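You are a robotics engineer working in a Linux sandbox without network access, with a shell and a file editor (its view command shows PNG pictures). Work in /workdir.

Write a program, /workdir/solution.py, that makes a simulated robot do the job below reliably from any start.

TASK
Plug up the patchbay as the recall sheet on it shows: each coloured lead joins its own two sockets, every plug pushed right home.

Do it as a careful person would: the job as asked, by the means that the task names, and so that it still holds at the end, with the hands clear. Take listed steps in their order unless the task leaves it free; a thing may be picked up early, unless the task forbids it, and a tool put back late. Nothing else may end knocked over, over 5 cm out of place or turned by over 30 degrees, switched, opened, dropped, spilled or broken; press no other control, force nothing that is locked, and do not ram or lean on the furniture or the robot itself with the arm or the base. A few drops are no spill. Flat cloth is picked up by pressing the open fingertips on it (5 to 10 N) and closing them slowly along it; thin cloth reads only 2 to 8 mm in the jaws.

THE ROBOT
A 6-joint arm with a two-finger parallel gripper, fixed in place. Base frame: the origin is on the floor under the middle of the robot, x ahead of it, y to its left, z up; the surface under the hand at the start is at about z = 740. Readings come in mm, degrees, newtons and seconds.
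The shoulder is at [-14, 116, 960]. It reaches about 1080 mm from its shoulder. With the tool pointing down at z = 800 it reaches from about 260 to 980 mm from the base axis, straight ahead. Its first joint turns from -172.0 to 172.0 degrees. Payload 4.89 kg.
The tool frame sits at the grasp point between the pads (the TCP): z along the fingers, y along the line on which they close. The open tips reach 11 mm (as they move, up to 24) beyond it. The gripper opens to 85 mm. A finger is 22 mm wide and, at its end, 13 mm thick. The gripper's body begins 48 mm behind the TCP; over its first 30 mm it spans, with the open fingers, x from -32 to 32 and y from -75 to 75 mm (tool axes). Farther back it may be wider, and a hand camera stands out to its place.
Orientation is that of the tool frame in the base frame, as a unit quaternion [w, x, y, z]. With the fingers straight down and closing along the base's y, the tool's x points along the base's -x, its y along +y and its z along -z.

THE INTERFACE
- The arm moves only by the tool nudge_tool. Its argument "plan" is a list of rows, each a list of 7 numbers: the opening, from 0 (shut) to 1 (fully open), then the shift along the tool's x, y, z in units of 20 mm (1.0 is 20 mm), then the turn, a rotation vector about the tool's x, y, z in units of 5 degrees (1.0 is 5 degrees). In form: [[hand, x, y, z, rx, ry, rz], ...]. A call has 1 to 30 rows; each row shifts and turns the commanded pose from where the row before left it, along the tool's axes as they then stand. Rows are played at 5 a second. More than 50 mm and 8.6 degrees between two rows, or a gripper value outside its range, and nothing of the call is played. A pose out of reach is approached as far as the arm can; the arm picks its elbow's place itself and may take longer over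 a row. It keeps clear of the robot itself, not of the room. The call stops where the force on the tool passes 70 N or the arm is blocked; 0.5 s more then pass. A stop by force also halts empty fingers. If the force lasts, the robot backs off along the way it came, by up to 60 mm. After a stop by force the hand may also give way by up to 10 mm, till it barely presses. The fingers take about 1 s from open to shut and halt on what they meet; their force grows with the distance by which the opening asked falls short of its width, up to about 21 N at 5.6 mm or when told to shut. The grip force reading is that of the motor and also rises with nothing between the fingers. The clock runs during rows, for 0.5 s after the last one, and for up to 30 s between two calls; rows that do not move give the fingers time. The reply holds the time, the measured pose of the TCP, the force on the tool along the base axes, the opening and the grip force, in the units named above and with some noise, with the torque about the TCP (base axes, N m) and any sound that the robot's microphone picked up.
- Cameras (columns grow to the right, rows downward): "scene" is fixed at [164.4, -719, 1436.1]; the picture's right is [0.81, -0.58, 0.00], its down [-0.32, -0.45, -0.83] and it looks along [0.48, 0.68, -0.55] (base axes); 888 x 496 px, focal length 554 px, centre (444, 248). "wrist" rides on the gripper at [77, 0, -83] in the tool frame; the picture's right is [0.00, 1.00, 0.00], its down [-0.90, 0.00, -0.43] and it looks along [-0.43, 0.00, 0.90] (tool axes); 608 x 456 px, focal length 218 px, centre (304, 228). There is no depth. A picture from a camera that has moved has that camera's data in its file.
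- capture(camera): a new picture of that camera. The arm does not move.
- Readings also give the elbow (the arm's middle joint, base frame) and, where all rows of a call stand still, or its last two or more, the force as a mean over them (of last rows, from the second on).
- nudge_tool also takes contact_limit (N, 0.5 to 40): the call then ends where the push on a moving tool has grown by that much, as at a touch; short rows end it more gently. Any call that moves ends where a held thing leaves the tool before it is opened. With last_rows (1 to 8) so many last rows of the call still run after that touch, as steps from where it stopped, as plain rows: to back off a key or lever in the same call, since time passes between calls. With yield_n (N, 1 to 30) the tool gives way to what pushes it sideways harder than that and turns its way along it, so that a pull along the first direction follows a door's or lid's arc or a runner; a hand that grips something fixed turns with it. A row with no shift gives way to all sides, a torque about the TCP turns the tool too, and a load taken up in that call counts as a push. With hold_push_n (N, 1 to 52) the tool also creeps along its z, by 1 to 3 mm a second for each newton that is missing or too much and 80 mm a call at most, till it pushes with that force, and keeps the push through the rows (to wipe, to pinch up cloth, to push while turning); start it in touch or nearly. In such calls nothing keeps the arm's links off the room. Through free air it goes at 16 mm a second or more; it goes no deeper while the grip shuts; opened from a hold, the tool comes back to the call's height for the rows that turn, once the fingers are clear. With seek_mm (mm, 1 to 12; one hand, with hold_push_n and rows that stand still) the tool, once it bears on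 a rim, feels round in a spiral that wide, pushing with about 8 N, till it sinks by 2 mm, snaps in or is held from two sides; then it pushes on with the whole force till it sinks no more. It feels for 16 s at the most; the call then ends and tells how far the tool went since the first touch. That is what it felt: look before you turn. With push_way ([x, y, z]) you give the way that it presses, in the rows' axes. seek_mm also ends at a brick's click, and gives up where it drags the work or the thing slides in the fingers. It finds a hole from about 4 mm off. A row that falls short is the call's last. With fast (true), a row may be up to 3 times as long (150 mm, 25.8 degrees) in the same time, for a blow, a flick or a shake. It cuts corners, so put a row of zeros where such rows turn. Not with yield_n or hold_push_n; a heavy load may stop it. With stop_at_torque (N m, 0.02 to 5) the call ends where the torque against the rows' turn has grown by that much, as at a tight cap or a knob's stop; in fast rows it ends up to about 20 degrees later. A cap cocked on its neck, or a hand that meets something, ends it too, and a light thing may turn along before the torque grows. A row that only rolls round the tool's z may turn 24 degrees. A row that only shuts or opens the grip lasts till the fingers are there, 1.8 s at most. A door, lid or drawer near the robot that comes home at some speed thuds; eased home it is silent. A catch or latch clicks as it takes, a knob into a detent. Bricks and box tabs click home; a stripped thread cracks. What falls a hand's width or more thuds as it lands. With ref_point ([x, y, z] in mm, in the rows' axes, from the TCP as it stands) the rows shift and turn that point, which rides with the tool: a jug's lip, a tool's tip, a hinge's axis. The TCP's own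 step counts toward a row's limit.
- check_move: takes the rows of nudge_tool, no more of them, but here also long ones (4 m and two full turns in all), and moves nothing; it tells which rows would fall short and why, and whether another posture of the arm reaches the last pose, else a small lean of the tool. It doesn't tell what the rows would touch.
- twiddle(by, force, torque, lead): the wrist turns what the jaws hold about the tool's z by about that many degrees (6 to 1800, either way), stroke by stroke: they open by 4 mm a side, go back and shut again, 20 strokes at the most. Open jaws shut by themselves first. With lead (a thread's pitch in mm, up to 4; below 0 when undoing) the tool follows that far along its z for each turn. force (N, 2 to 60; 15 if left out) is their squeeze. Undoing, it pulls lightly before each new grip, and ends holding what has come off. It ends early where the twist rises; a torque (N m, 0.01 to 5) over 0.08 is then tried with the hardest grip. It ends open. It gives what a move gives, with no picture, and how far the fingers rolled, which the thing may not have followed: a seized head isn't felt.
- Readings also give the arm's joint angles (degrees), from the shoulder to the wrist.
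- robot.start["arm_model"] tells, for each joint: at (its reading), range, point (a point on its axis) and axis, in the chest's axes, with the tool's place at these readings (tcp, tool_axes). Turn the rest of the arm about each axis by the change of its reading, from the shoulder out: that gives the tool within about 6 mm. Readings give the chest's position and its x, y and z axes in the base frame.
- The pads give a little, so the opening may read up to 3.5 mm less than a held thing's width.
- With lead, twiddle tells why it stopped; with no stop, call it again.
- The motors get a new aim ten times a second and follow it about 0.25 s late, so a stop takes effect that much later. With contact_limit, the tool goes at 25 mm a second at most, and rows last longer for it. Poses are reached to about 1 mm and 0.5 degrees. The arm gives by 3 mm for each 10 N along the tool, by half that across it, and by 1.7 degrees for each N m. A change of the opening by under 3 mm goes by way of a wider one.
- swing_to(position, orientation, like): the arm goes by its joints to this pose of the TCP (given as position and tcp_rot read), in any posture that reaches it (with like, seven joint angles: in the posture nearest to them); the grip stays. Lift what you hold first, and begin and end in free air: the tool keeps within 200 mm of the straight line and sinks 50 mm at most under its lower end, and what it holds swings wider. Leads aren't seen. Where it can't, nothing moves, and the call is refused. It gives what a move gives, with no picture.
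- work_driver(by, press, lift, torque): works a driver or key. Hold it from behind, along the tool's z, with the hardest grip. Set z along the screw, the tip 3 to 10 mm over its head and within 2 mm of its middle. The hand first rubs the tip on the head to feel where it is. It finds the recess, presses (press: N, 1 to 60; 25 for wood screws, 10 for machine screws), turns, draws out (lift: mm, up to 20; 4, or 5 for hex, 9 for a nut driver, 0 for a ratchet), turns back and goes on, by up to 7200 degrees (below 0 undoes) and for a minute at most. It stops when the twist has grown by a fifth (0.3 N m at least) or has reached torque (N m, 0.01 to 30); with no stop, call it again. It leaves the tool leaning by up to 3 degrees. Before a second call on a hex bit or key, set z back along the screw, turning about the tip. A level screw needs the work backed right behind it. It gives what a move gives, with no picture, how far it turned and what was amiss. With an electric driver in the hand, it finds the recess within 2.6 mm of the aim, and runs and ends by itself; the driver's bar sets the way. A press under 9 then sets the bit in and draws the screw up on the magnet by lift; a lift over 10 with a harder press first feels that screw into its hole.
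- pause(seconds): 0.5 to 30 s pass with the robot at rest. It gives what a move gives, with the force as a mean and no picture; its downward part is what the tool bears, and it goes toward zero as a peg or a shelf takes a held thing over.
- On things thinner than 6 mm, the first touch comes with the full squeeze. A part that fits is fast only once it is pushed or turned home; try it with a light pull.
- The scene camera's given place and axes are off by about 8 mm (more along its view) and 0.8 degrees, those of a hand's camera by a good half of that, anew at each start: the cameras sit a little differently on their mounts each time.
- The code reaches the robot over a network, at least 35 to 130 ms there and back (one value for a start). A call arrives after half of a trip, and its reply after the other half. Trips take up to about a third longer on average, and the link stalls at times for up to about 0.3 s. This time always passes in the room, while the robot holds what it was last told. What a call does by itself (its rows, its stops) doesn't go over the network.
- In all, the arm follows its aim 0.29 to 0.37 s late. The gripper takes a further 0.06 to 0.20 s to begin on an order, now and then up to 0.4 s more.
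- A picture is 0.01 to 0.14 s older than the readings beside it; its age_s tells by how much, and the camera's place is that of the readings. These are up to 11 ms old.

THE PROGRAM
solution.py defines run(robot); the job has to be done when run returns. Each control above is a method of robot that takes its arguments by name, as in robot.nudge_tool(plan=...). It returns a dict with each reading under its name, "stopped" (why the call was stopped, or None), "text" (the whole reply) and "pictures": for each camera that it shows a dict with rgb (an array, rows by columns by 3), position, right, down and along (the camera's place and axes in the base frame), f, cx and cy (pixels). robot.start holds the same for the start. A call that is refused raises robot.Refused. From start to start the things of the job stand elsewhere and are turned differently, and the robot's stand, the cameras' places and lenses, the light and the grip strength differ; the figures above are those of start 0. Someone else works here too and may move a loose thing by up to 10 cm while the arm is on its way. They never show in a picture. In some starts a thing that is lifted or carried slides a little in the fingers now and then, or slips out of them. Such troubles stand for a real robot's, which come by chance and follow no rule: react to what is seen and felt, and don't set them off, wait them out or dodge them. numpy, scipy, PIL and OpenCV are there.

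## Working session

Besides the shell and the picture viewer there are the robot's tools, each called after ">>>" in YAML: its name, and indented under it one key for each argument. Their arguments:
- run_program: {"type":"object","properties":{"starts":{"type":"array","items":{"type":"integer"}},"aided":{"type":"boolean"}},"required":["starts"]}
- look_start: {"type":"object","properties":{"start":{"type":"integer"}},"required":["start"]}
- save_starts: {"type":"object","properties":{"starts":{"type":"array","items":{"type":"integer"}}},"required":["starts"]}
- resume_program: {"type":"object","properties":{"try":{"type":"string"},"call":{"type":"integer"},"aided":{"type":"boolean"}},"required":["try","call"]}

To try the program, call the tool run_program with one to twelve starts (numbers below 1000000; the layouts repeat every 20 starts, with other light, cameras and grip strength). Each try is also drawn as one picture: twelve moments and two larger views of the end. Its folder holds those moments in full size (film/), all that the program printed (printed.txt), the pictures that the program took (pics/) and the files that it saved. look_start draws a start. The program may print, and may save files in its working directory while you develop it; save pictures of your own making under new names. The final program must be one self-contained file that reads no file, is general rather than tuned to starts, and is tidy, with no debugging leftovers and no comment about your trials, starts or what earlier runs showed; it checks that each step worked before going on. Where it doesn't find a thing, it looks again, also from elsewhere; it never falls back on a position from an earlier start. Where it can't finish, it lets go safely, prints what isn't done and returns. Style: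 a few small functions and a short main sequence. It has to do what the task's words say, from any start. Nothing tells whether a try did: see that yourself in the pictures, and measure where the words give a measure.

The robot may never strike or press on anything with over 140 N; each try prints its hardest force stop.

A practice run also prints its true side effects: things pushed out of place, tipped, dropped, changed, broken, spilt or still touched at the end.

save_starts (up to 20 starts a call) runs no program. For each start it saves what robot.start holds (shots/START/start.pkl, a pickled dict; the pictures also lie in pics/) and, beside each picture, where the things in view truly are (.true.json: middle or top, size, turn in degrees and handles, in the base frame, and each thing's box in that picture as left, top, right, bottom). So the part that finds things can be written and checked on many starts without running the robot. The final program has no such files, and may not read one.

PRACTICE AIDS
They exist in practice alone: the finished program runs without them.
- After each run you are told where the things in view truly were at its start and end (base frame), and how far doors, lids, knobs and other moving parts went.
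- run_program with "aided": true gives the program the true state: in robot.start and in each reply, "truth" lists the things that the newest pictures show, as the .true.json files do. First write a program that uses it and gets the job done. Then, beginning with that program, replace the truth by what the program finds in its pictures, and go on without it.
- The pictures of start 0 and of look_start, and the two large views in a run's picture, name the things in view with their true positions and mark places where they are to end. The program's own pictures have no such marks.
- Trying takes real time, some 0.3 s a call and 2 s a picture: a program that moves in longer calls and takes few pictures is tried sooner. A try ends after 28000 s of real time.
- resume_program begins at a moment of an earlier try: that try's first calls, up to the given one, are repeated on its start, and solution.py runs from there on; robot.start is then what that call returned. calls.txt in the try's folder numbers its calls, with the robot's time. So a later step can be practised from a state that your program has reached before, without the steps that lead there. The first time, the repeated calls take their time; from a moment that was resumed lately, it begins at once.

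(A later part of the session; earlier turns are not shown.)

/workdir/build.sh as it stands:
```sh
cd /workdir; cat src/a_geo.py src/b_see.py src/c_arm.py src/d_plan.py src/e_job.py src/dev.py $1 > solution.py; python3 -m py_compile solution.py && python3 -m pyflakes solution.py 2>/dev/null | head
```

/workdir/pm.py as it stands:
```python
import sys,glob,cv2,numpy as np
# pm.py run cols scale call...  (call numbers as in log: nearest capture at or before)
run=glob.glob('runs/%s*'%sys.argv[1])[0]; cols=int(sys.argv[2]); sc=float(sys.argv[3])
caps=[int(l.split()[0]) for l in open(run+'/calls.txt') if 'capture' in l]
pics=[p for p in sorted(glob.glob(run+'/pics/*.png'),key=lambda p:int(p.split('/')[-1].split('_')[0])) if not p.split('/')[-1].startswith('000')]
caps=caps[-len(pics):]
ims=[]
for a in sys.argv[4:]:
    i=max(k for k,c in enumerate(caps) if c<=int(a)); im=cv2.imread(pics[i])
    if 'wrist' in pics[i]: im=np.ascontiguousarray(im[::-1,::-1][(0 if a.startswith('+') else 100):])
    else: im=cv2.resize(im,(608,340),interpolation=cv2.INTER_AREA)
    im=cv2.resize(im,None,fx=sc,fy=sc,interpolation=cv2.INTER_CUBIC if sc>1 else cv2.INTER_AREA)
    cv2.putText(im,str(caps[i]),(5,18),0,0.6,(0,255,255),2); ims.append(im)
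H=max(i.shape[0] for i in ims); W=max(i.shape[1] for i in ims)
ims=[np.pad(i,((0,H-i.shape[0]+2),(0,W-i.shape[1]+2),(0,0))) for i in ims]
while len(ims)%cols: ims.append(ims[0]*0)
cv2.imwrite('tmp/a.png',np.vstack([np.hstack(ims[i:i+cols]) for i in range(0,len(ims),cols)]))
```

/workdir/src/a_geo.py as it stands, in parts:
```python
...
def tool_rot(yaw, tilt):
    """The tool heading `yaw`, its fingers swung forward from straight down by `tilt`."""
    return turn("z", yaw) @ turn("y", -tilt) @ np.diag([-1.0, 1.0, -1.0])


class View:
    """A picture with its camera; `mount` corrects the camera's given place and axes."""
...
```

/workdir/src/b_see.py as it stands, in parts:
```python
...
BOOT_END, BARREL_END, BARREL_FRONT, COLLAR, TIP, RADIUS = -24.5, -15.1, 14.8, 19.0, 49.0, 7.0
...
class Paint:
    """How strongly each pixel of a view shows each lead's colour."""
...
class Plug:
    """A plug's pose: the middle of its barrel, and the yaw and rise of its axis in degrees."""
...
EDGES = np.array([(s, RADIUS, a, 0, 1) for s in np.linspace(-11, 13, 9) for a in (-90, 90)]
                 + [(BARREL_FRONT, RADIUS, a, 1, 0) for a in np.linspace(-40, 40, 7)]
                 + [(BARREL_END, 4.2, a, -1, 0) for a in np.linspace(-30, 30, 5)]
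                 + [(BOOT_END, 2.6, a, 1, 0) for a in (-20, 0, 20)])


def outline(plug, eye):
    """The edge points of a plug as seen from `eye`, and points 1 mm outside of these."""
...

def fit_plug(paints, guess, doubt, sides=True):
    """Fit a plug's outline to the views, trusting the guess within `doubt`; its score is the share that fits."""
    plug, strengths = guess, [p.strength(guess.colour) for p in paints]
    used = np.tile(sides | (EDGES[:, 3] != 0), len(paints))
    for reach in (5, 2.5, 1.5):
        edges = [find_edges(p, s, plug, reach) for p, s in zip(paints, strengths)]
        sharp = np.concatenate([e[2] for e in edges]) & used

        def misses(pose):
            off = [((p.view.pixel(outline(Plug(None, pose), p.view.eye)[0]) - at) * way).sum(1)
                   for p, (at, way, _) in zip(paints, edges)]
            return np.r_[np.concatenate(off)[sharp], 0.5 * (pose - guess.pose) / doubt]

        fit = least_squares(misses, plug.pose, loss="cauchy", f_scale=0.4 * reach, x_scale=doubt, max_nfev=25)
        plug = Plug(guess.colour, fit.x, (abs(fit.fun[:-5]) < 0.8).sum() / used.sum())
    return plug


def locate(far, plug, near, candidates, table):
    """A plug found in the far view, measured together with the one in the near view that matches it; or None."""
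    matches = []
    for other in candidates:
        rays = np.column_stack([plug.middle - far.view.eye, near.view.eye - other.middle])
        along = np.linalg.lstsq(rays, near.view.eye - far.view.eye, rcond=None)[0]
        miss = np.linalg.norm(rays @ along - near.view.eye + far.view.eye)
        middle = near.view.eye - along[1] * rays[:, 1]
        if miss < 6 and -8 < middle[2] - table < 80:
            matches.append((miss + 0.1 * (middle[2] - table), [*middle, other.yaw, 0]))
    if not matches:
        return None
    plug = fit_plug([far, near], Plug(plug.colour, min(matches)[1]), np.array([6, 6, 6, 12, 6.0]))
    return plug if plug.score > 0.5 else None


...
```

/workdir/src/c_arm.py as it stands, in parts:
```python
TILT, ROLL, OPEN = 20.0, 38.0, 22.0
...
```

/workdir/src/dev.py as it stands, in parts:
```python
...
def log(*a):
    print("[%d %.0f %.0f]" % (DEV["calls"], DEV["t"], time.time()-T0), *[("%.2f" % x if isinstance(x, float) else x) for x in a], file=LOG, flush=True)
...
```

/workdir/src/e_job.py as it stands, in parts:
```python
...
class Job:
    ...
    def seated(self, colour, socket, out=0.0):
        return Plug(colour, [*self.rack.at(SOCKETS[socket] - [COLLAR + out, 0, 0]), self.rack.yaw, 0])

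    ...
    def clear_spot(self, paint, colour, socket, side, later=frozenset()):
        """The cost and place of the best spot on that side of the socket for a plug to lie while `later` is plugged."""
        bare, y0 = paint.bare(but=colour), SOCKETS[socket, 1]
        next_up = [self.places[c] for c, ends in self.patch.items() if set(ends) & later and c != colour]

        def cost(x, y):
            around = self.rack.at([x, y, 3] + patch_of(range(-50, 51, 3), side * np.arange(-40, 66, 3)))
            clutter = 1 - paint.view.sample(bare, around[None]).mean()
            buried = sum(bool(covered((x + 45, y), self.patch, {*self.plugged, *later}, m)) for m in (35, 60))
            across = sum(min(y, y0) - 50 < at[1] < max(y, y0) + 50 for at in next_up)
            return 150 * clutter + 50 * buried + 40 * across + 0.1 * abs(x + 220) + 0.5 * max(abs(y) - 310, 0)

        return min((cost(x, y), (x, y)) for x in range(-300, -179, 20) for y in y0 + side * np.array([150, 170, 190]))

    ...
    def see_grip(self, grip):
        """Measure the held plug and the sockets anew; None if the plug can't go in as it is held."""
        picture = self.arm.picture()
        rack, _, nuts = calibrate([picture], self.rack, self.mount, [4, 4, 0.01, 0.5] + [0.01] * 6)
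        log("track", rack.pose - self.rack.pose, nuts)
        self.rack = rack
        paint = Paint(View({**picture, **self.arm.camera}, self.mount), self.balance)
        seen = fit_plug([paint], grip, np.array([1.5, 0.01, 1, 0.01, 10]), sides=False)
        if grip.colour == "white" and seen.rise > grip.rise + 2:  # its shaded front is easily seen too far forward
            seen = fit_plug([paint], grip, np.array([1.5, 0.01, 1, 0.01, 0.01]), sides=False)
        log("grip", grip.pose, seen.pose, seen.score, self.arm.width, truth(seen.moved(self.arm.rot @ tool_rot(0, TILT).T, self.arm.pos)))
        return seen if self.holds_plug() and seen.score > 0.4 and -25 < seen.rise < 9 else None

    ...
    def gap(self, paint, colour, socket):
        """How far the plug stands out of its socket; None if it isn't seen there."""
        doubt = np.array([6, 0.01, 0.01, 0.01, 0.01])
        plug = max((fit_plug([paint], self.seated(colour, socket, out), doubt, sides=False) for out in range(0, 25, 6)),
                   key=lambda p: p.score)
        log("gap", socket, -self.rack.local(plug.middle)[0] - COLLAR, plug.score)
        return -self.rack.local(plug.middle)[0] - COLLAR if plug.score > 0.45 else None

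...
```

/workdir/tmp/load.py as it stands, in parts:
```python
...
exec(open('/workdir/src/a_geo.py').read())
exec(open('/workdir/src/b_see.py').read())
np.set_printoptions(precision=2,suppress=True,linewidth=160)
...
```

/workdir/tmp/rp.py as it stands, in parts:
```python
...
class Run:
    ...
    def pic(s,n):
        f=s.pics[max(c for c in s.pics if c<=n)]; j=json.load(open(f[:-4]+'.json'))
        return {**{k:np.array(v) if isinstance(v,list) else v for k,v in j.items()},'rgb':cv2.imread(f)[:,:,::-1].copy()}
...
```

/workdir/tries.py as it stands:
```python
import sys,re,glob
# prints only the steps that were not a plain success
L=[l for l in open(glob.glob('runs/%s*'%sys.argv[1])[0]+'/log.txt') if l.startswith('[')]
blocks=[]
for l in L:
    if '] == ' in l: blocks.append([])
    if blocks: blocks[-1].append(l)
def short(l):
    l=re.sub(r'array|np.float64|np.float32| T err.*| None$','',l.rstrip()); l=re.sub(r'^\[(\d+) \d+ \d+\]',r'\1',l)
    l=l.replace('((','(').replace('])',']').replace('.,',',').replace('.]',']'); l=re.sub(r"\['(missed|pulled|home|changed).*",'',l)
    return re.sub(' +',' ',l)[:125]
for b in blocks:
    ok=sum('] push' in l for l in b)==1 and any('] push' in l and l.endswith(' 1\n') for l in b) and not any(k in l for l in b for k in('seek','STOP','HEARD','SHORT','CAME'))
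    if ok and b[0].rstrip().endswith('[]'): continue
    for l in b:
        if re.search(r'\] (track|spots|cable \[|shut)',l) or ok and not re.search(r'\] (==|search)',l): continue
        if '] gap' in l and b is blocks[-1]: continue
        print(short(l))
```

```bash
cd /workdir; for n in 68 70 57 59; do echo "#### $n"; python3 tries.py 017_start$n | grep -v fit | cut -c1-115; grep "\] gap" runs/017_start$n/log.txt | tail -24 | awk '$7>0.45{ if(!($5 in g)||$6<g[$5]) g[$5]=$6} END{for(i=0;i<16;i++) printf "%s ", (i in g)?g[i]:"?"; print ""}'; grep -E "\] (==|grip)" runs/017_start$n/log.txt | awk '/==/{c=$5} /grip/&&c=="white"{print c, $0}' | cut -c1-110; done; cat runs/017_start59/printed.txt
```

```text
#### 68
36 == white 2 0.00 []
38 search (-220, 267) [([-201, 257, 7], 60, 0.82, (17.0))]
42 down [-0.6 0.6 -2.1] [ 0.4 -0.5 0.2] 18.00
47 grip [ 4.6 -0. -18.5 0. -0.4] [ 1.1 -0. -16. 0. -0.4] 0.73 14.20
51 enter [-24.2 0.4 1.2] [-0.4 -0.7 1.5]
52 STOP stopped in row 3: it sank and bears again, or is held from two sides; the c
52 seek [-14.7 0.8 4. ] [ 0.2 -0.6 -0.5]
53 push [-3.5 1. 3.7] [-1.9 0.3 0. ] 1
55 gap 2 -0.30 0.87
242 == blue 14 0.00 []
246 search (-137, -55) [([-126, -77, 7], 4, 1.0, (372.0))]
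252 down [-0.2 -1.1 0.6] [ 0.3 -0.8 -0.7] 18.00
253 cable shut 4.30 [-339.3 -67.5 24.7]
256 pulled [-298.3 322.4 43.1] 4.30 [ 0.5 0.3 -0.1]
258 == blue 14 0.00 
262 search (-100, 292) [([-87, 329, 7], -12, 0.98, (6.0)), ([-108, 293, 7], -12, 0.95, (5.0))]
315 == orange 15 38.00 []
319 search (-139, -269) [([-152, -257, 7], -12, 1.0, (71.0)), ([-128, -280, 7], -4, 0.99, (31.0))]
323 down [-0.5 -1.2 9.5] [ 0.3 0.7 -0.3] 18.00
325 == orange 15 38.00 
329 search (-128, -280) [([-128, -281, 7], -4, 0.99, (333.0)), ([-152, -257, 7], -12, 0.98, (75.0))]
-0.43 0.06 -0.32 -0.36 -0.37 -0.44 -0.27 -0.60 -0.22 -0.41 -0.39 -0.75 -0.65 -0.50 -0.56 -0.82 
white [31 58 90] grip [  4.3   0.  -18.9   0.    0.1] [  4.   -0.  -18.8   0.    2.1] 0.80 14.00 None
white [47 91 142] grip [  4.6  -0.  -18.5   0.   -0.4] [  1.1  -0.  -16.    0.   -0.4] 0.73 14.20 None
#### 70
159 == yellow 12 0.00 []
163 search (-85, 108) [([-78, 131, 7], 12, 1.0, (354.0)), ([-92, 85, 7], 4, 0.9, (426.0))]
169 down [ 0.8 -0.3 0.1] [-0.1 -0.4 0.1] 18.00
170 cable shut 4.40 [-280.9 70.5 24.2]
173 pulled [-299.6 326.3 45. ] 4.40 [ 0.1 0.8 -0.9]
175 == yellow 12 0.00 
179 search (-100, 292) [([-71, 285, 7], -4, 0.97, (5.0))]
216 == pink 5 0.00 []
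218 search (-260, -137) [([-238, -117, 7], -84, 0.66, (30.0))]
222 down [ 0.2 0.9 -2.3] [-0.8 0.1 0.7] 18.00
227 grip [ 6. -0. -19.2 -0. 0. ] [ 6.5 -0. -19.6 0. 1.2] 1.00 14.10
232 enter [-27.7 -0.3 0.4] [-1.1 1.9 1.9]
233 STOP stopped in row 3: it sank and bears again, or is held from two sides; the c
233 seek [-11.7 0.5 1.9] [-0.5 0.6 0.1]
234 push [1.2 0.5 1.3] [-18.5 -2.2 -0.2] 1
259 == blue 14 0.00 []
263 search (-124, 4) [([-120, -17, 7], 4, 0.99, (368.0))]
269 down [-0.5 -1.2 -0. ] [ 0.5 -0.6 -0.2] 18.00
270 cable shut 4.50 [-321.3 32.3 24.1]
273 pulled [-301.5 -324.5 45.3] 4.50 [ 0.7 -0.6 -0.4]
275 == blue 14 0.00 
279 search (-100, -292) [([ -72, -320, 7], 4, 0.98, (6.0)), ([-153, -201, 7], 44, 0.93, (84.0))]
335 == orange 15 38.00 []
339 search (-181, -177) [([-193, -156, 7], 20, 0.58, (360.0))]
345 down [0.6 0.6 0.2] [-0.3 -0.8 0.6] 18.00
346 cable shut 4.40 [-355. -188.6 24.3]
349 pulled [-300. -326.2 45.9] 4.40 [0.6 0.5 0.4]
351 == orange 15 38.00 
355 search (-100, -292) [([-159, -249, 7], 28, 1.0, (7.0)), ([-101, -327, 7], 12, 0.97, (6.0))]
0.36 0.64 0.65 0.70 0.92 0.63 1.28 0.92 0.48 0.30 1.17 0.58 0.49 1.22 0.70 1.36 
white [31 61 90] grip [  4.4  -0.  -20.8   0.   -0. ] [  4.5  -0.  -20.2   0.    1. ] 1.00 13.60 None
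white [51 100 155] grip [  6.1   0.  -18.7   0.   -0.2] [  6.3  -0.  -18.3   0.    0.8] 1.00 13.80 None
#### 57
16 == white 9 0.00 []
20 search (-134, 163) [([-131, 140, 7], -12, 1.0, (3.0)), ([-137, 186, 7], -12, 0.99, (3.0))]
24 down [-0.3 -0.2 -0.3] [0.3 0.1 1.6] 18.00
31 grip [ 5.3 0. -21. 0. 0.1] [ 0.9 -0. -17.6 0. 0.1] 0.80 14.20
36 enter [-23.5 0. -0.5] [ 1.6 -0.5 -0.4]
37 push [-16.1 0.2 0.9] [-1. 0.1 4.2] 0
40 gap 9 14.57 1.00
43 push [-1.5 0.2 0.7] [ 0.3 -0.8 0.5] 1
64 == green 8 0.00 []
68 search (-168, 346) [([-170, 321, 7], -28, 0.94, (35.0)), ([-165, 370, 7], -20, 0.8, (54.0))]
72 down [ 0.5 -0.9 3.5] [-0.1 0. 1.6] 18.00
74 == green 8 0.00 
78 search (-170, 321) [([-170, 321, 7], -28, 0.94, (347.0)), ([-165, 370, 7], -20, 0.81, (64.0))]
82 down [0.8 0.9 4.1] [0. 0. 2.2] 18.00
84 == green 8 0.00 
88 search (-165, 370) [([-170, 321, 7], -28, 0.97, (349.0)), ([-167, 367, 7], -28, 0.81, (346.0))]
94 down [-0.1 0.1 0.5] [ 0.3 -0.3 0.2] 18.00
95 cable shut 3.80 [-367.9 428.6 24.5]
98 pulled [-300.4 324.9 44.7] 3.80 [ 0.2 -0.6 0. ]
100 == green 8 0.00 
104 search (-100, 292) [([-109, 205, 7], -28, 0.95, (13.0)), ([-83, 340, 7], 4, 0.84, (61.0))]
199 == yellow 12 0.00 []
203 search (-111, 54) [([-128, 37, 7], -20, 0.98, (305.0)), ([-97, 72, 7], -20, 0.95, (312.0))]
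209 down [0.2 0.9 0.2] [ 0. -1.1 1.1] 18.00
210 cable shut 4.60 [-287.3 152.3 24.4]
213 pulled [-299.5 324.9 44.9] 4.60 [-0.1 0.1 -1. ]
215 == yellow 12 0.00 
219 search (-100, 292) [([-113, 288, 7], -28, 0.87, (64.0)), ([-103, 267, 7], -20, 0.83, (46.0))]
223 down [-0.2 0.1 12.5] [-1.2 -0.1 0.6] 18.00
225 == yellow 12 0.00 
229 search (-103, 267) [([-102, 267, 7], -20, 0.9, (336.0)), ([-112, 288, 7], -20, 0.88, (81.0))]
233 down [ 1.1 0.1 10.1] [0.2 0.9 0.5] 18.00
235 == yellow 12 0.00 
239 search (-112, 288) [([-112, 288, 7], -20, 0.85, (388.0)), ([-103, 265, 7], -20, 0.78, (360.0))]
245 down [0.8 0.1 0.5] [-1.2 -0.5 -0.6] 18.00
246 cable shut 4.40 [-302.6 319.2 24.7]
249 pulled [-300.7 325.9 46.4] 4.40 [ 1.1 0.2 -1.5]
251 == yellow 12 0.00 
255 search (-100, 292) [([-136, 201, 7], -36, 1.0, (310.0)), ([-107, 259, 7], -28, 0.98, (5.0))]
275 == yellow 3 0.00 []
277 search (-300, -189) [([-292, -189, 7], -108, 0.9, (11.0))]
281 down [0.7 0.2 5.4] [1.6 0.1 0. ] 18.00
283 == yellow 3 0.00 
285 search (-292, -189) [([-292, -189, 7], -108, 0.92, (307.0))]
291 down [ 1.1 -0.4 0.6] [-0.1 -0.8 0.1] 18.00
292 cable shut 5.10 [-264.2 -107.2 24.5]
295 pulled [-299.9 55. 45.5] 4.90 [0.3 0. 0.2]
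297 == yellow 3 0.00 
298 HEARD thud
299 search (-300, 105) [([-414, -5, 7], 148, 0.99, (75.0))]
304 down [ 0.2 -0.1 -2.3] [-0.3 -0.2 0.9] 18.00
310 grip [ 6.4 -0. -18.2 0. 0.5] [ 7.5 0. -17.7 -0. 3.3] 1.00 13.60
315 enter [-21.1 0.1 -0.2] [-1.8 0.7 1.9]
316 push [-0.9 0.2 0.2] [-1.9 2.9 1.9] 1
361 == blue 14 0.00 []
365 search (-176, -46) [([-167, -68, 7], 4, 0.92, (356.0))]
371 down [0.2 0.1 0.3] [-0.3 -0.8 0.7] 18.00
372 cable shut 4.90 [-378. -85. 24.5]
375 pulled [-299.9 324.5 44.4] 4.90 [-0.1 0.4 -0.2]
377 == blue 14 0.00 
381 search (-100, 292) [([-160, 169, 7], -52, 0.97, (364.0)), ([-102, 262, 7], -20, 0.93, (8.0))]
0.27 1.17 0.65 1.02 0.69 0.34 0.43 0.28 0.63 0.54 0.59 0.11 0.31 0.34 0.21 0.02 
white [31 61 85] grip [  5.3   0.  -21.    0.    0.1] [  0.9  -0.  -17.6   0.    0.1] 0.80 14.20 None
white [56 107 159] grip [  5.7   0.  -19.4   0.   -0.1] [  5.8  -0.  -19.2   0.    1.2] 0.73 14.10 None
#### 59
240 == blue 14 0.00 []
244 search (-85, -63) [([-75, -84, 7], 4, 0.99, (343.0))]
250 down [0.2 0.9 0.5] [-0.1 0.5 0.1] 18.00
251 cable shut 4.40 [-287.2 -59.4 25.1]
254 pulled [-300.2 322.6 43.5] 4.40 [-0.2 -1.6 2.4]
256 == blue 14 0.00 
260 search (-100, 292) [([-116, 264, 7], -12, 0.95, (7.0)), ([-114, 225, 7], -28, 0.95, (11.0))]
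-0.07 0.26 -0.20 -0.06 0.05 -0.25 0.30 -0.01 -0.01 -0.05 0.19 -0.69 -0.12 -0.09 -0.13 -0.07 
white [31 58 87] grip [  5.2   0.  -20.3   0.   -0.1] [  5.2   0.  -19.8  -0.    1.3] 1.00 13.90 None
white [48 97 149] grip [  4.8   0.  -20.2   0.    0.1] [  5.1   0.  -19.6  -0.    0.2] 0.67 13.70 None
plugged 16 tries {14: ['pulled', 'home']}
Every lead is plugged as the sheet shows.
```

```bash
cd /workdir && grep -E "^\[(7[0-9]|8[0-2]|27[5-9]|28[0-9]|29[0-9]|30[0-5]) " runs/017_start57/log.txt | cut -c1-150; python3 pm.py 017_start57 3 0.7 71 81 277 280 290 299
```

```text
[70 130 193] fit [-169.5  321.3    7.4] [-28.2  -1.6] 0.98 None
[72 136 197] down [ 0.5 -0.9  3.5] [-0.1  0.   1.6] 18.00
[74 139 202] == green 8 0.00 ['missed']
[78 143 207] search (-170, 321) [(array([-170.,  321.,    7.]), -28, 0.94, np.float64(347.0)), (array([-165.,  370.,    7.]), -20, 0.81, np.float64(64
[78 143 207] spots {1: (np.float64(19.37592315673828), (-300, np.float64(319.0))), -1: (np.float32(14.699991), (-240, np.float64(-1.0)))} -> (np.float
[80 146 211] fit [-165.4  368.7    6.9] [-25.6  -1.4] 0.98 None
[82 152 215] down [0.8 0.9 4.1] [0.  0.  2.2] 18.00
[275 541 867] == yellow 3 0.00 []
[277 544 870] search (-300, -189) [(array([-292., -189.,    7.]), -108, 0.9, np.float64(11.0))]
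[277 544 870] spots {0: (0, None)} -> (np.float64(10.611511562116553), None)
[279 548 875] fit [-292.1 -188.9    7.3] [-108.9   -1.5] 0.98 None
[281 553 880] down [0.7 0.2 5.4] [1.6 0.1 0. ] 18.00
[283 557 885] == yellow 3 0.00 ['missed']
[285 561 889] search (-292, -189) [(array([-292., -189.,    7.]), -108, 0.92, np.float64(307.0))]
[285 561 889] spots {0: (0, None)} -> (np.float64(307.0327226328603), None)
[287 563 893] cable [-264.8 -115.2    2.5] 70 0.78223735
[289 567 897] cable [-264.5 -107.5    2.5] 70 0.8467618
[291 572 903] down [ 1.1 -0.4  0.6] [-0.1 -0.8  0.1] 18.00
[292 578 921] cable shut 5.10 [-264.2 -107.2   24.5]
[295 595 990] pulled [-299.9   55.    45.5] 4.90 [0.3 0.  0.2]
[297 598 1005] == yellow 3 0.00 ['missed', 'pulled']
[298 602 1015]    HEARD thud
[299 602 1017] search (-300, 105) [(array([-414.,   -5.,    7.]), 148, 0.99, np.float64(75.0))]
[299 602 1017] spots {0: (0, None)} -> (np.float64(75.34073907955924), None)
[302 610 1028] fit [-414.3   -5.2    8.3] [152.2  -3. ] 0.92 None
[304 616 1035] down [ 0.2 -0.1 -2.3] [-0.3 -0.2  0.9] 18.00
```

View /workdir/tmp/a.png

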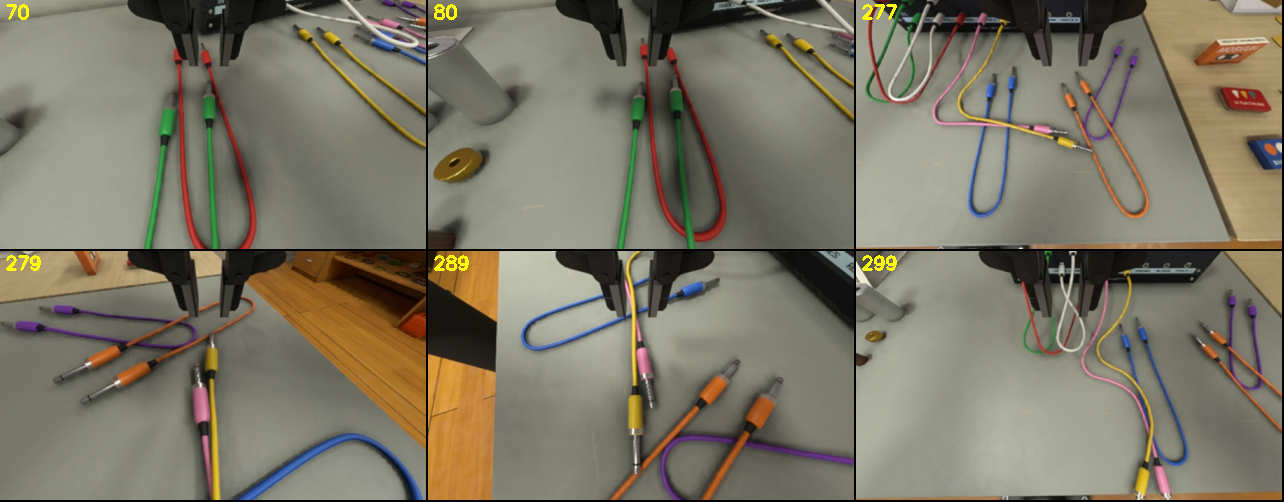

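```bash
cd /workdir && python3 - <<'E'
p='src/b_see.py'; s=open(p).read()
s=s.replace('''                 + [(BOOT_END, 2.6, a, 1, 0) for a in (-20, 0, 20)])
''','''                 + [(BOOT_END, 2.6, a, 1, 0) for a in (-20, 0, 20)])
ENDS = EDGES[:, 3] != 0
REAR = ENDS & (EDGES[:, 0] < 0)
''')
s=s.replace("def fit_plug(paints, guess, doubt, sides=True):","def fit_plug(paints, guess, doubt, used=np.full(len(EDGES), True)):")
s=s.replace("used = np.tile(sides | (EDGES[:, 3] != 0), len(paints))","used, doubt = np.tile(used, len(paints)), np.array(doubt, float)")
s=s.replace("np.array([6, 6, 6, 12, 6.0]))","[6, 6, 6, 12, 6])")
open(p,'w').write(s)
p='src/e_job.py'; s=open(p).read()
s=s.replace("np.array([1.5, 0.01, 1, 0.01, 10]), sides=False)","[1.5, 0.01, 1, 0.01, 10], ENDS)")
s=s.replace("np.array([1.5, 0.01, 1, 0.01, 0.01]), sides=False)","[1.5, 0.01, 1, 0.01, 0.01], REAR)")
s=s.replace('''        doubt = np.array([6, 0.01, 0.01, 0.01, 0.01])
        plug = max((fit_plug([paint], self.seated(colour, socket, out), doubt, sides=False) for out in range(0, 25, 6)),
                   key=lambda p: p.score)
''','''        fits = [fit_plug([paint], self.seated(colour, socket, out), [6] + [0.01] * 4, ENDS) for out in range(0, 25, 6)]
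        plug = max(fits, key=lambda fit: fit.score)
''')
s=s.replace('''        next_up = [self.places[c] for c, ends in self.patch.items() if set(ends) & later and c != colour]
''','''        next_up = [self.places[c] for c, ends in self.patch.items() if set(ends) & later and c != colour]
        loose = [self.places[c] for c, ends in self.patch.items() if set(ends) - set(self.plugged) and c != colour]
''')
s=s.replace('''            return 150 * clutter + 50 * buried + 40 * across + 0.1 * abs(x + 220) + 0.5 * max(abs(y) - 310, 0)
''','''            crowded = sum(np.linalg.norm(at - (x, y)) < 55 for at in loose)
            return 150 * clutter + 50 * buried + 40 * (across + crowded) + 0.1 * abs(x + 220) + 0.5 * max(abs(y) - 310, 0)
''')
open(p,'w').write(s)
E
cat > tmp/t9.py <<'E'
exec(open('/workdir/tmp/rp.py').read())
for name,n,g in (('016_start73',31,[3,0,-20.2,0,0]),('016_start73',60,[4,0,-18.1,0,0]),('017_start68',47,[4.6,0,-18.5,0,-.4]),('017_start68',31,[4.3,0,-18.9,0,0]),('017_start57',31,[5.3,0,-21,0,0]),('017_start57',56,[5.7,0,-19.4,0,0])):
    r=Run(name); j=json.load(open(r.dir+'/pics/000_wrist.json')); L=tool_rot(0,TILT)@tool_rot(0,0).T
    c={k:L@np.array(j[k]) for k in('right','down','along')}; c['position']=tool_rot(0,TILT)@[77,0,-83]
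    paint=Paint(View({**r.pic(n),**c},r.mount),r.balance)
    a=fit_plug([paint],Plug('white',g),[1.5,.01,1,.01,10],ENDS); s=fit_plug([paint],Plug('white',g),[1.5,.01,1,.01,.01],REAR); print(name,n,g,a.pose,round(a.score,2),s.pose,s.score)
E
python3 tmp/t9.py
```

```text
016_start73 31 [3, 0, -20.2, 0, 0] [  4.75   0.   -19.73  -0.     6.33] 0.73 [  2.17   0.   -20.03  -0.     0.  ] 0.875
016_start73 60 [4, 0, -18.1, 0, 0] [  4.95   0.   -17.78  -0.     4.77] 0.8 [  3.15   0.   -18.16  -0.     0.  ] 1.0
017_start68 47 [4.6, 0, -18.5, 0, -0.4] [  5.5    0.   -17.46   0.     6.34] 0.93 [  3.64  -0.   -18.21   0.    -0.4 ] 0.75
017_start68 31 [4.3, 0, -18.9, 0, 0] [  4.    -0.   -18.73   0.     1.74] 1.0 [  3.34  -0.   -18.69   0.     0.  ] 0.625
017_start57 31 [5.3, 0, -21, 0, 0] [  5.19   0.   -20.72  -0.     1.56] 0.8 [  4.72  -0.   -20.78   0.     0.  ] 0.625
017_start57 56 [5.7, 0, -19.4, 0, 0] [  5.38  -0.   -19.44   0.     1.38] 0.8 [  4.44  -0.   -19.22   0.     0.  ] 1.0
```

```bash
cd /workdir && sh build.sh && cat > rep.sh <<'E'
# rep.sh RUN : odd steps and final gaps of every start of that run
for d in runs/$1_start*; do n=$(basename $d); echo "#### $n"; python3 tries.py $n | grep -vE "fit|cable shut" | cut -c1-112; grep "\] gap" $d/log.txt | tail -24 | awk '$7>0.45{ if(!($5 in g)||$6<g[$5]) g[$5]=$6} END{for(i=0;i<16;i++) printf "%s ", (i in g)?sprintf("%.1f",g[i]):"?"; print ""}'; done
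E
```

```text
(no output)
```

>>> run_program:
  starts: [100,101,102,104,105]

```text
start 100: the program ran to its end; ended at 733 s after 357 calls; force stops 0; side effects: none; picture: runs/018_start100/film.png
truly, at the start (base frame, mm): green patch lead middle [644.0, 296.0, 743.0]; green jack plug middle [772.0, 334.0, 747.0], turned -84.0 degrees; green jack plug middle [792.0, 292.0, 747.0], turned -84.0 degrees; red patch lead middle [574.0, 190.0, 743.0]; red jack plug middle [719.0, 222.0, 747.0], turned -86.0 degrees; red jack plug middle [706.0, 177.0, 747.0], turned -86.0 degrees; white patch lead middle [580.0, 95.0, 743.0]; white jack plug middle [713.0, 99.0, 747.0], turned -98.0 degrees; white jack plug middle [723.0, 53.0, 747.0], turned -98.0 degrees; yellow patch lead middle [587.0, 8.0, 743.0]; yellow jack plug middle [735.0, 8.0, 747.0], turned -98.0 degrees; yellow jack plug middle [713.0, -34.0, 747.0], turned -98.0 degrees; blue patch lead middle [573.0, -93.0, 743.0]; blue jack plug middle [706.0, -96.0, 747.0], turned -101.0 degrees; blue jack plug middle [713.0, -142.0, 747.0], turned -101.0 degrees; pink patch lead middle [593.0, -206.0, 743.0]
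truly, at the end (base frame, mm): green patch lead middle [673.0, 104.0, 811.0]; green jack plug middle [807.0, 99.0, 852.0], turned -89.0 degrees; green jack plug middle [807.0, 124.0, 802.0], turned -89.0 degrees; red patch lead middle [680.0, 89.0, 790.0]; red jack plug middle [807.0, 150.0, 852.0], turned -89.0 degrees; red jack plug middle [809.0, 21.0, 802.0], turned -89.0 degrees; white patch lead middle [674.0, 52.0, 810.0]; white jack plug middle [808.0, 47.0, 852.0], turned -89.0 degrees; white jack plug middle [808.0, 72.0, 802.0], turned -89.0 degrees; yellow patch lead middle [680.0, -42.0, 789.0]; yellow jack plug middle [809.0, -5.0, 852.0], turned -89.0 degrees; yellow jack plug middle [811.0, -83.0, 802.0], turned -89.0 degrees; blue patch lead middle [688.0, -114.0, 814.0]; blue jack plug middle [810.0, -58.0, 852.0], turned 91.0 degrees; blue jack plug middle [812.0, -187.0, 802.0], turned 91.0 degrees; pink patch lead middle [683.0, -87.0, 790.0]
plugged 16 tries {14: ['pulled', 'home']}
Every lead is plugged as the sheet shows.

start 101: the program ran to its end; ended at 1028 s after 478 calls; force stops 0; side effects: none; picture: runs/018_start101/film.png
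truly, at the start (base frame, mm): green patch lead middle [534.0, 254.0, 745.0]; green jack plug middle [664.0, 288.0, 747.0], turned -82.0 degrees; green jack plug middle [680.0, 252.0, 747.0], turned -83.0 degrees; red patch lead middle [512.0, 193.0, 745.0]; red jack plug middle [654.0, 176.0, 747.0], turned -109.0 degrees; red jack plug middle [640.0, 139.0, 747.0], turned -103.0 degrees; white patch lead middle [484.0, 24.0, 743.0]; white jack plug middle [612.0, 62.0, 747.0], turned -84.0 degrees; white jack plug middle [632.0, 20.0, 747.0], turned -84.0 degrees; yellow patch lead middle [490.0, -52.0, 743.0]; yellow jack plug middle [638.0, -43.0, 747.0], turned -95.0 degrees; yellow jack plug middle [619.0, -86.0, 747.0], turned -95.0 degrees; blue patch lead middle [481.0, -164.0, 743.0]; blue jack plug middle [610.0, -136.0, 747.0], turned -88.0 degrees; blue jack plug middle [628.0, -179.0, 747.0], turned -88.0 degrees; pink patch lead middle [444.0, -295.0, 744.0]
truly, at the end (base frame, mm): green patch lead middle [564.0, 44.0, 810.0]; green jack plug middle [698.0, 34.0, 852.0], turned -91.0 degrees; green jack plug middle [698.0, 60.0, 802.0], turned -91.0 degrees; red patch lead middle [579.0, 25.0, 795.0]; red jack plug middle [699.0, 86.0, 852.0], turned 90.0 degrees; red jack plug middle [696.0, -44.0, 802.0], turned 89.0 degrees; white patch lead middle [562.0, -4.0, 815.0]; white jack plug middle [697.0, -18.0, 852.0], turned -92.0 degrees; white jack plug middle [697.0, 8.0, 802.0], turned -91.0 degrees; yellow patch lead middle [566.0, -102.0, 789.0]; yellow jack plug middle [696.0, -70.0, 852.0], turned -91.0 degrees; yellow jack plug middle [694.0, -148.0, 802.0], turned -91.0 degrees; blue patch lead middle [569.0, -178.0, 816.0]; blue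 jack plug middle [694.0, -122.0, 852.0], turned 89.0 degrees; blue jack plug middle [692.0, -252.0, 802.0], turned 88.0 degrees; pink patch lead middle [565.0, -146.0, 790.0]
plugged 16 tries {4: ['missed', 'missed', 'pulled', 'pulled', 'home'], 14: ['pulled', 'missed', 'missed', 'pulled', 'home'], 15: ['missed', 'pulled', 'home']}
Every lead is plugged as the sheet shows.

start 102: the program ran to its end; ended at 834 s after 411 calls; force stops 0; side effects: none; picture: runs/018_start102/film.png
truly, at the start (base frame, mm): green patch lead middle [452.0, 204.0, 743.0]; green jack plug middle [577.0, 250.0, 747.0], turned -80.0 degrees; green jack plug middle [601.0, 209.0, 747.0], turned -80.0 degrees; red patch lead middle [387.0, 123.0, 743.0]; red jack plug middle [534.0, 142.0, 747.0], turned -91.0 degrees; red jack plug middle [518.0, 98.0, 747.0], turned -91.0 degrees; white patch lead middle [369.0, 48.0, 743.0]; white jack plug middle [505.0, 59.0, 747.0], turned -90.0 degrees; white jack plug middle [509.0, 31.0, 747.0], turned -86.0 degrees; yellow patch lead middle [432.0, -66.0, 745.0]; yellow jack plug middle [579.0, -64.0, 747.0], turned 93.0 degrees; yellow jack plug middle [551.0, -109.0, 749.0], turned 64.0 degrees; blue patch lead middle [418.0, -137.0, 743.0]; blue jack plug middle [551.0, -134.0, 747.0], turned -99.0 degrees; blue jack plug middle [561.0, -180.0, 747.0], turned -99.0 degrees; pink patch lead middle [398.0, -225.0, 743.0]
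truly, at the end (base frame, mm): green patch lead middle [554.0, 77.0, 810.0]; green jack plug middle [680.0, 32.0, 852.0], turned -98.0 degrees; green jack plug middle [684.0, 58.0, 802.0], turned -97.0 degrees; red patch lead middle [558.0, 47.0, 808.0]; red jack plug middle [671.0, -45.0, 802.0], turned -98.0 degrees; red jack plug middle [687.0, 83.0, 852.0], turned -96.0 degrees; white patch lead middle [552.0, 29.0, 802.0]; white jack plug middle [674.0, -19.0, 852.0], turned -98.0 degrees; white jack plug middle [677.0, 6.0, 802.0], turned -97.0 degrees; yellow patch lead middle [541.0, -89.0, 792.0]; yellow jack plug middle [667.0, -71.0, 852.0], turned 83.0 degrees; yellow jack plug middle [657.0, -148.0, 802.0], turned 83.0 degrees; blue patch lead middle [533.0, -159.0, 811.0]; blue jack plug middle [661.0, -123.0, 852.0], turned 83.0 degrees; blue jack plug middle [644.0, -252.0, 802.0], turned 82.0 degrees; pink patch lead middle [524.0, -123.0, 806.0]
plugged 16 tries {7: ['missed', 'home'], 14: ['pulled', 'missed', 'missed', 'pulled', 'home']}
Every lead is plugged as the sheet shows.

start 104: the program ran to its end; ended at 804 s after 388 calls; force stops 0; side effects: none; picture: runs/018_start104/film.png
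truly, at the start (base frame, mm): green patch lead middle [712.0, 128.0, 743.0]; green jack plug middle [823.0, 201.0, 747.0], turned -66.0 degrees; green jack plug middle [856.0, 167.0, 747.0], turned -66.0 degrees; red patch lead middle [615.0, 32.0, 743.0]; red jack plug middle [749.0, 95.0, 747.0], turned -70.0 degrees; red jack plug middle [744.0, 56.0, 747.0], turned -71.0 degrees; white patch lead middle [668.0, -34.0, 743.0]; white jack plug middle [795.0, 5.0, 747.0], turned -83.0 degrees; white jack plug middle [816.0, -37.0, 747.0], turned -83.0 degrees; yellow patch lead middle [612.0, -155.0, 744.0]; yellow jack plug middle [745.0, -87.0, 747.0], turned -71.0 degrees; yellow jack plug middle [742.0, -134.0, 747.0], turned -72.0 degrees; blue patch lead middle [630.0, -195.0, 745.0]; blue jack plug middle [762.0, -182.0, 747.0], turned -91.0 degrees; blue jack plug middle [775.0, -220.0, 747.0], turned -92.0 degrees; pink patch lead middle [655.0, -299.0, 743.0]
truly, at the end (base frame, mm): green patch lead middle [735.0, -14.0, 801.0]; green jack plug middle [866.0, -33.0, 852.0], turned -89.0 degrees; green jack plug middle [865.0, -7.0, 802.0], turned -88.0 degrees; red patch lead middle [735.0, -47.0, 798.0]; red jack plug middle [865.0, 19.0, 852.0], turned -88.0 degrees; red jack plug middle [868.0, -111.0, 802.0], turned -89.0 degrees; white patch lead middle [733.0, -80.0, 811.0]; white jack plug middle [867.0, -85.0, 852.0], turned -89.0 degrees; white jack plug middle [867.0, -59.0, 802.0], turned -88.0 degrees; yellow patch lead middle [743.0, -160.0, 802.0]; yellow jack plug middle [870.0, -215.0, 802.0], turned -89.0 degrees; yellow jack plug middle [869.0, -137.0, 852.0], turned -88.0 degrees; blue patch lead middle [749.0, -260.0, 804.0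]; blue jack plug middle [873.0, -319.0, 802.0], turned -89.0 degrees; blue jack plug middle [870.0, -189.0, 852.0], turned -88.0 degrees; pink patch lead middle [743.0, -219.0, 789.0]
plugged 16 tries {12: ['pulled', 'home'], 14: ['pulled', 'home']}
Every lead is plugged as the sheet shows.

start 105: the program ran to its end; ended at 821 s after 412 calls; force stops 0; side effects: none; picture: runs/018_start105/film.png
truly, at the start (base frame, mm): green patch lead middle [651.0, 99.0, 743.0]; green jack plug middle [757.0, 173.0, 747.0], turned -57.0 degrees; green jack plug middle [794.0, 144.0, 747.0], turned -57.0 degrees; red patch lead middle [517.0, 15.0, 743.0]; red jack plug middle [658.0, 61.0, 747.0], turned -80.0 degrees; red jack plug middle [650.0, 14.0, 747.0], turned -80.0 degrees; white patch lead middle [533.0, -72.0, 743.0]; white jack plug middle [663.0, -47.0, 747.0], turned -89.0 degrees; white jack plug middle [680.0, -90.0, 747.0], turned -89.0 degrees; yellow patch lead middle [543.0, -199.0, 743.0]; yellow jack plug middle [685.0, -154.0, 747.0], turned -81.0 degrees; yellow jack plug middle [676.0, -200.0, 747.0], turned -81.0 degrees; blue patch lead middle [530.0, -277.0, 743.0]; blue jack plug middle [661.0, -255.0, 747.0], turned -90.0 degrees; blue jack plug middle [677.0, -299.0, 747.0], turned -90.0 degrees; pink patch lead middle [505.0, -372.0, 745.0]
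truly, at the end (base frame, mm): green patch lead middle [627.0, 7.0, 789.0]; green jack plug middle [755.0, 3.0, 802.0], turned -92.0 degrees; green jack plug middle [754.0, -23.0, 852.0], turned -91.0 degrees; red patch lead middle [632.0, -17.0, 807.0]; red jack plug middle [752.0, -101.0, 802.0], turned -92.0 degrees; red jack plug middle [756.0, 29.0, 852.0], turned -91.0 degrees; white patch lead middle [628.0, -35.0, 801.0]; white jack plug middle [753.0, -75.0, 852.0], turned -92.0 degrees; white jack plug middle [754.0, -49.0, 802.0], turned -91.0 degrees; yellow patch lead middle [621.0, -160.0, 789.0]; yellow jack plug middle [752.0, -127.0, 852.0], turned -92.0 degrees; yellow jack plug middle [750.0, -205.0, 802.0], turned -91.0 degrees; blue patch lead middle [620.0, -227.0, 795.0]; blue jack plug middle [750.0, -179.0, 852.0], turned -91.0 degrees; blue jack plug middle [747.0, -309.0, 802.0], turned -92.0 degrees; pink patch lead middle [625.0, -191.0, 793.0]
plugged 16 tries {5: ['missed', 'pulled', 'home'], 15: ['missed', 'missed', 'pulled', 'home']}
Every lead is plugged as the sheet shows.
```

```bash
cd /workdir; sh rep.sh 018
```

```text
#### 018_start100
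239 == blue 14 0.00 []
243 search (-120, -70) [([-124, -46, 7], -12, 1.0, (387.0))]
249 down [ 0. -0.7 0.8] [ 0.1 -0.3 -0.3] 18.00
253 pulled [-300.4 325.3 44.4] 4.30 [-0.4 -1.1 -0.4]
255 == blue 14 0.00 
259 search (-100, 292) [([-91, 302, 7], -20, 1.0, (2.0)), ([-123, 242, 7], -28, 0.97, (8.0))]
-0.2 0.1 -0.0 0.2 0.2 -0.2 0.1 -0.1 -0.1 -0.2 -0.2 -0.2 0.3 -0.0 -0.1 0.1 
#### 018_start101
234 == blue 14 0.00 []
238 search (-93, -51) []
240 search (-203, -36) []
242 search (-200, -300) [([-84, -71, 7], 4, 0.99, (332.0))]
248 down [ 0.3 -0.2 0.7] [-0.4 0.5 0.9] 18.00
252 pulled [-301. 325.1 45.2] 4.20 [-0.6 -0.4 0.9]
254 == blue 14 0.00 
258 search (-100, 292) [([-103, 264, 7], -28, 0.99, (38.0)), ([-125, 250, 7], -20, 0.95, (77.0))]
262 down [-0.1 0.9 10. ] [ 0. -0.7 -0.8] 18.00
264 == blue 14 0.00 
268 search (-103, 264) [([-103, 265, 7], -28, 0.99, (334.0)), ([-125, 248, 7], -28, 0.93, (58.0))]
272 down [ 0.1 -0.2 5.6] [-0.5 -0.4 0.1] 18.00
274 == blue 14 0.00 
278 search (-125, 248) [([-102, 266, 7], -28, 1.0, (332.0)), ([-126, 249, 7], -28, 0.98, (350.0))]
284 down [0. 0.6 0.5] [ 1.1 1.1 -0.4] 18.00
288 pulled [-299.7 325. 45.8] 4.30 [ 0.9 -0.9 0.2]
290 == blue 14 0.00 
294 search (-100, 292) [([-71, 297, 7], -12, 1.0, (3.0)), ([-146, 207, 7], -44, 0.98, (311.0))]
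314 == blue 4 0.00 []
316 search (-280, -293) [([-274, -288, 7], -100, 0.98, (2.0))]
320 down [-0.4 -0.2 -1.5] [-0.5 0. 0.2] 18.00
323 STOP stopped in row 7: the held thing left the tool; the commanded pose is now t
327 == blue 4 0.00 
329 search (-274, -288) [([-231, -298, 7], -92, 0.95, (9.0))]
333 down [ 0.1 -0.4 7.1] [ 0.5 -0.4 0.3] 18.00
335 == blue 4 0.00 
337 search (-231, -298) [([-230, -299, 7], -92, 0.95, (305.0))]
343 down [ 0.8 -0.3 11.4] [-0.8 -0.6 2.1] 18.00
344 STOP stopped in row 2: the held thing left the tool; the commanded pose is now t
344 pulled [-231.2 -235.9 35.4] 0.00 [ 0. -0.4 -1. ]
346 == blue 4 0.00 
348 search (-230, -299) [([-230, -300, 7], -92, 0.93, (307.0))]
354 down [0.1 0.1 5.9] [-0.4 -0.1 1.1] 18.00
357 pulled [-280.7 -238.7 45.9] 3.40 [ 0.1 -0.2 0.4]
359 == blue 4 0.00 
361 search (-281, -289) [([-263, -336, 7], -100, 0.99, (6.0))]
398 == orange 15 38.00 []
402 search (-132, -233) [([-125, -255, 7], -28, 0.99, (3.0)), ([-120, -130, 7], 4, 0.78, (339.0))]
406 down [ 0.4 -0.1 -0.4] [ 0.9 -0.8 2.6] 18.00
409 STOP stopped in row 7: the held thing left the tool; the commanded pose is now t
409 SHORT [ 565.9 -358.8 883.8] [ 566.6 -359.4 914.5] {} [-0.1 0.9 -1. ]
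413 == orange 15 38.00 
417 search (-125, -255) [([-119, -128, 7], 4, 1.0, (364.0)), ([-121, -250, 7], -20, 0.99, (301.0))]
423 down [ 0.3 -0.8 0.8] [0. 0. 0.3] 18.00
427 pulled [-299.8 -324.4 45.1] 4.30 [-0.5 0.4 -0.5]
429 == orange 15 38.00 
433 search (-100, -292) [([-190, -179, 7], 52, 0.99, (315.0)), ([ -76, -271, 7], 12, 0.97, (5.0))]
-0.0 0.2 0.3 0.1 0.2 0.0 0.2 0.1 -0.1 -0.1 0.2 -0.2 0.0 0.1 0.2 0.2 
#### 018_start102
240 == blue 14 0.00 []
244 search (-119, -61) [([-112, -84, 7], -12, 0.97, (401.0)), ([-127, -39, 7], -4, 0.96, (313.0))]
250 down [0.8 0.3 0.9] [-0.7 0.3 1.1] 18.00
254 pulled [-300.8 325.9 45.6] 4.50 [0.3 0.4 0.4]
256 == blue 14 0.00 
260 search (-100, 292) [([-108, 239, 7], -44, 0.95, (9.0)), ([-123, 263, 7], -20, 0.83, (78.0))]
264 down [-0.2 -0.6 10.8] [-0.8 0.7 0.5] 18.00
266 == blue 14 0.00 
270 search (-108, 239) [([-109, 240, 7], -44, 0.97, (305.0)), ([-123, 264, 7], -20, 0.89, (72.0))]
274 down [-0.5 0.5 6.7] [-0.8 0.3 0.7] 18.00
276 == blue 14 0.00 
280 search (-123, 264) [([-108, 238, 7], -44, 0.97, (305.0)), ([-123, 262, 7], -20, 0.88, (366.0))]
286 down [1.5 1.3 0.8] [-0.9 -0.1 1. ] 18.00
290 pulled [-299.3 323.5 46. ] 4.30 [-0.5 0.9 0. ]
292 == blue 14 0.00 
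296 search (-100, 292) [([-71, 286, 7], -12, 0.96, (6.0))]
334 == purple 7 0.00 []
336 search (-300, 59) [([-294, 90, 7], 100, 0.97, (6.0))]
340 down [ 0.6 0.4 -0.6] [0.2 0.2 0.7] 18.00
343 STOP stopped in row 7: the held thing left the tool; the commanded pose is now t
347 == purple 7 0.00 
349 search (-294, 90) [([-268, 98, 7], 100, 0.99, (4.0))]
0.7 1.2 0.5 0.5 0.5 0.4 0.6 0.5 1.0 0.6 0.6 0.3 0.5 0.8 0.4 0.2 
#### 018_start104
161 == yellow 12 0.00 []
165 search (-143, 65) [([-146, 41, 7], 20, 0.8, (351.0))]
171 down [-0.8 -0.1 5.2] [ 0.2 -0.5 -0.1] 18.00
175 pulled [-301. 325.7 46. ] 4.70 [0.3 0.2 0.1]
177 == yellow 12 0.00 
181 search (-100, 292) [([-127, 217, 7], -20, 1.0, (308.0)), ([-66, 332, 7], 4, 0.98, (7.0))]
265 == blue 14 0.00 []
269 search (-121, -23) [([-121, -36, 7], 4, 0.93, (307.0))]
275 down [-0.3 -0.6 0.8] [ 0.3 0.2 -0.4] 18.00
279 pulled [-296.8 324.7 43.8] 4.40 [ 0.6 -0.4 -0.1]
281 == blue 14 0.00 
285 search (-100, 292) [([-115, 221, 7], -28, 0.99, (8.0)), ([-88, 312, 7], -4, 0.98, (4.0))]
-0.2 0.1 -0.1 -0.1 0.1 0.1 0.6 0.3 -0.3 -0.4 -0.4 -0.1 0.1 0.2 0.3 0.2 
#### 018_start105
187 == pink 5 0.00 []
189 search (-300, 203) [([-293, 184, 7], 100, 0.8, (23.0))]
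193 down [ 0.5 -0.2 5.6] [ 0.9 -0.5 1.6] 18.00
195 == pink 5 0.00 
197 search (-293, 184) [([-289, 184, 7], 100, 0.69, (325.0))]
203 down [0.3 0.4 0.8] [ 0.9 0.1 -0.5] 18.00
205 STOP stopped in row 3: the held thing left the tool; the commanded pose is now t
205 SHORT [494.4 -51.6 765.9] [459.2 -4.2 849.4] {'contact_limit': 7} [-0.8 0. -0.4]
206 pulled [-265.8 107.8 44.5] 7.50 [ 0.2 -0.7 0. ]
208 == pink 5 0.00 
210 search (-266, 158) [([-297, 180, 7], 108, 0.91, (11.0))]
328 == orange 15 38.00 []
332 search (-151, -293) [([-133, -323, 7], -68, 0.99, (30.0)), ([-126, -298, 7], -52, 0.98, (86.0))]
336 down [-0. -1. 9.7] [-0.5 -0.1 0.5] 18.00
338 == orange 15 38.00 
342 search (-133, -323) [([-126, -297, 7], -44, 0.98, (81.0)), ([-134, -323, 7], -68, 0.96, (329.0))]
346 down [0.4 0.9 8.8] [-0.3 0.5 0.4] 18.00
348 == orange 15 38.00 
352 search (-126, -297) [([-126, -297, 7], -44, 0.99, (378.0)), ([-135, -324, 7], -68, 0.97, (327.0))]
358 down [-0.1 -0.2 0.7] [-0.1 0.5 1. ] 18.00
362 pulled [-299.8 -324.5 45.1] 4.20 [1. 0.1 0.1]
364 == orange 15 38.00 
368 search (-100, -292) [([-108, -282, 7], 12, 0.99, (2.0)), ([ -90, -333, 7], 4, 0.95, (8.0))]
0.6 0.6 0.4 0.4 0.4 -0.5 -0.8 0.0 0.6 0.5 -0.1 -0.4 0.1 0.8 -0.2 -0.4 
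```

```bash
cd /workdir && ls runs/018_start100/film; cat > ends.py <<'E'
# ends.py RUN... : the last three close looks along the panel, for each start
import sys,glob,cv2,numpy as np
rows=[]
for a in sys.argv[1:]:
  for d in sorted(glob.glob('runs/%s*'%a)):
    pics=sorted(glob.glob(d+'/pics/*wrist.png'),key=lambda p:int(p.split('/')[-1].split('_')[0]))[-3:][::-1]
    ims=[cv2.imread(p)[::-1,::-1][130:330,100:520] for p in pics]
    im=np.ascontiguousarray(np.hstack(ims)); cv2.putText(im,d[5:],(5,192),0,0.6,(0,255,255),2); rows.append(im)
cv2.imwrite('tmp/a.png',np.vstack(rows))
E
python3 ends.py 018
```

```text
00_0s.png
01_24s.png
02_69s.png
03_96s.png
04_125s.png
05_164s.png
06_234s.png
07_300s.png
08_374s.png
09_467s.png
10_655s.png
11_733s.png
```

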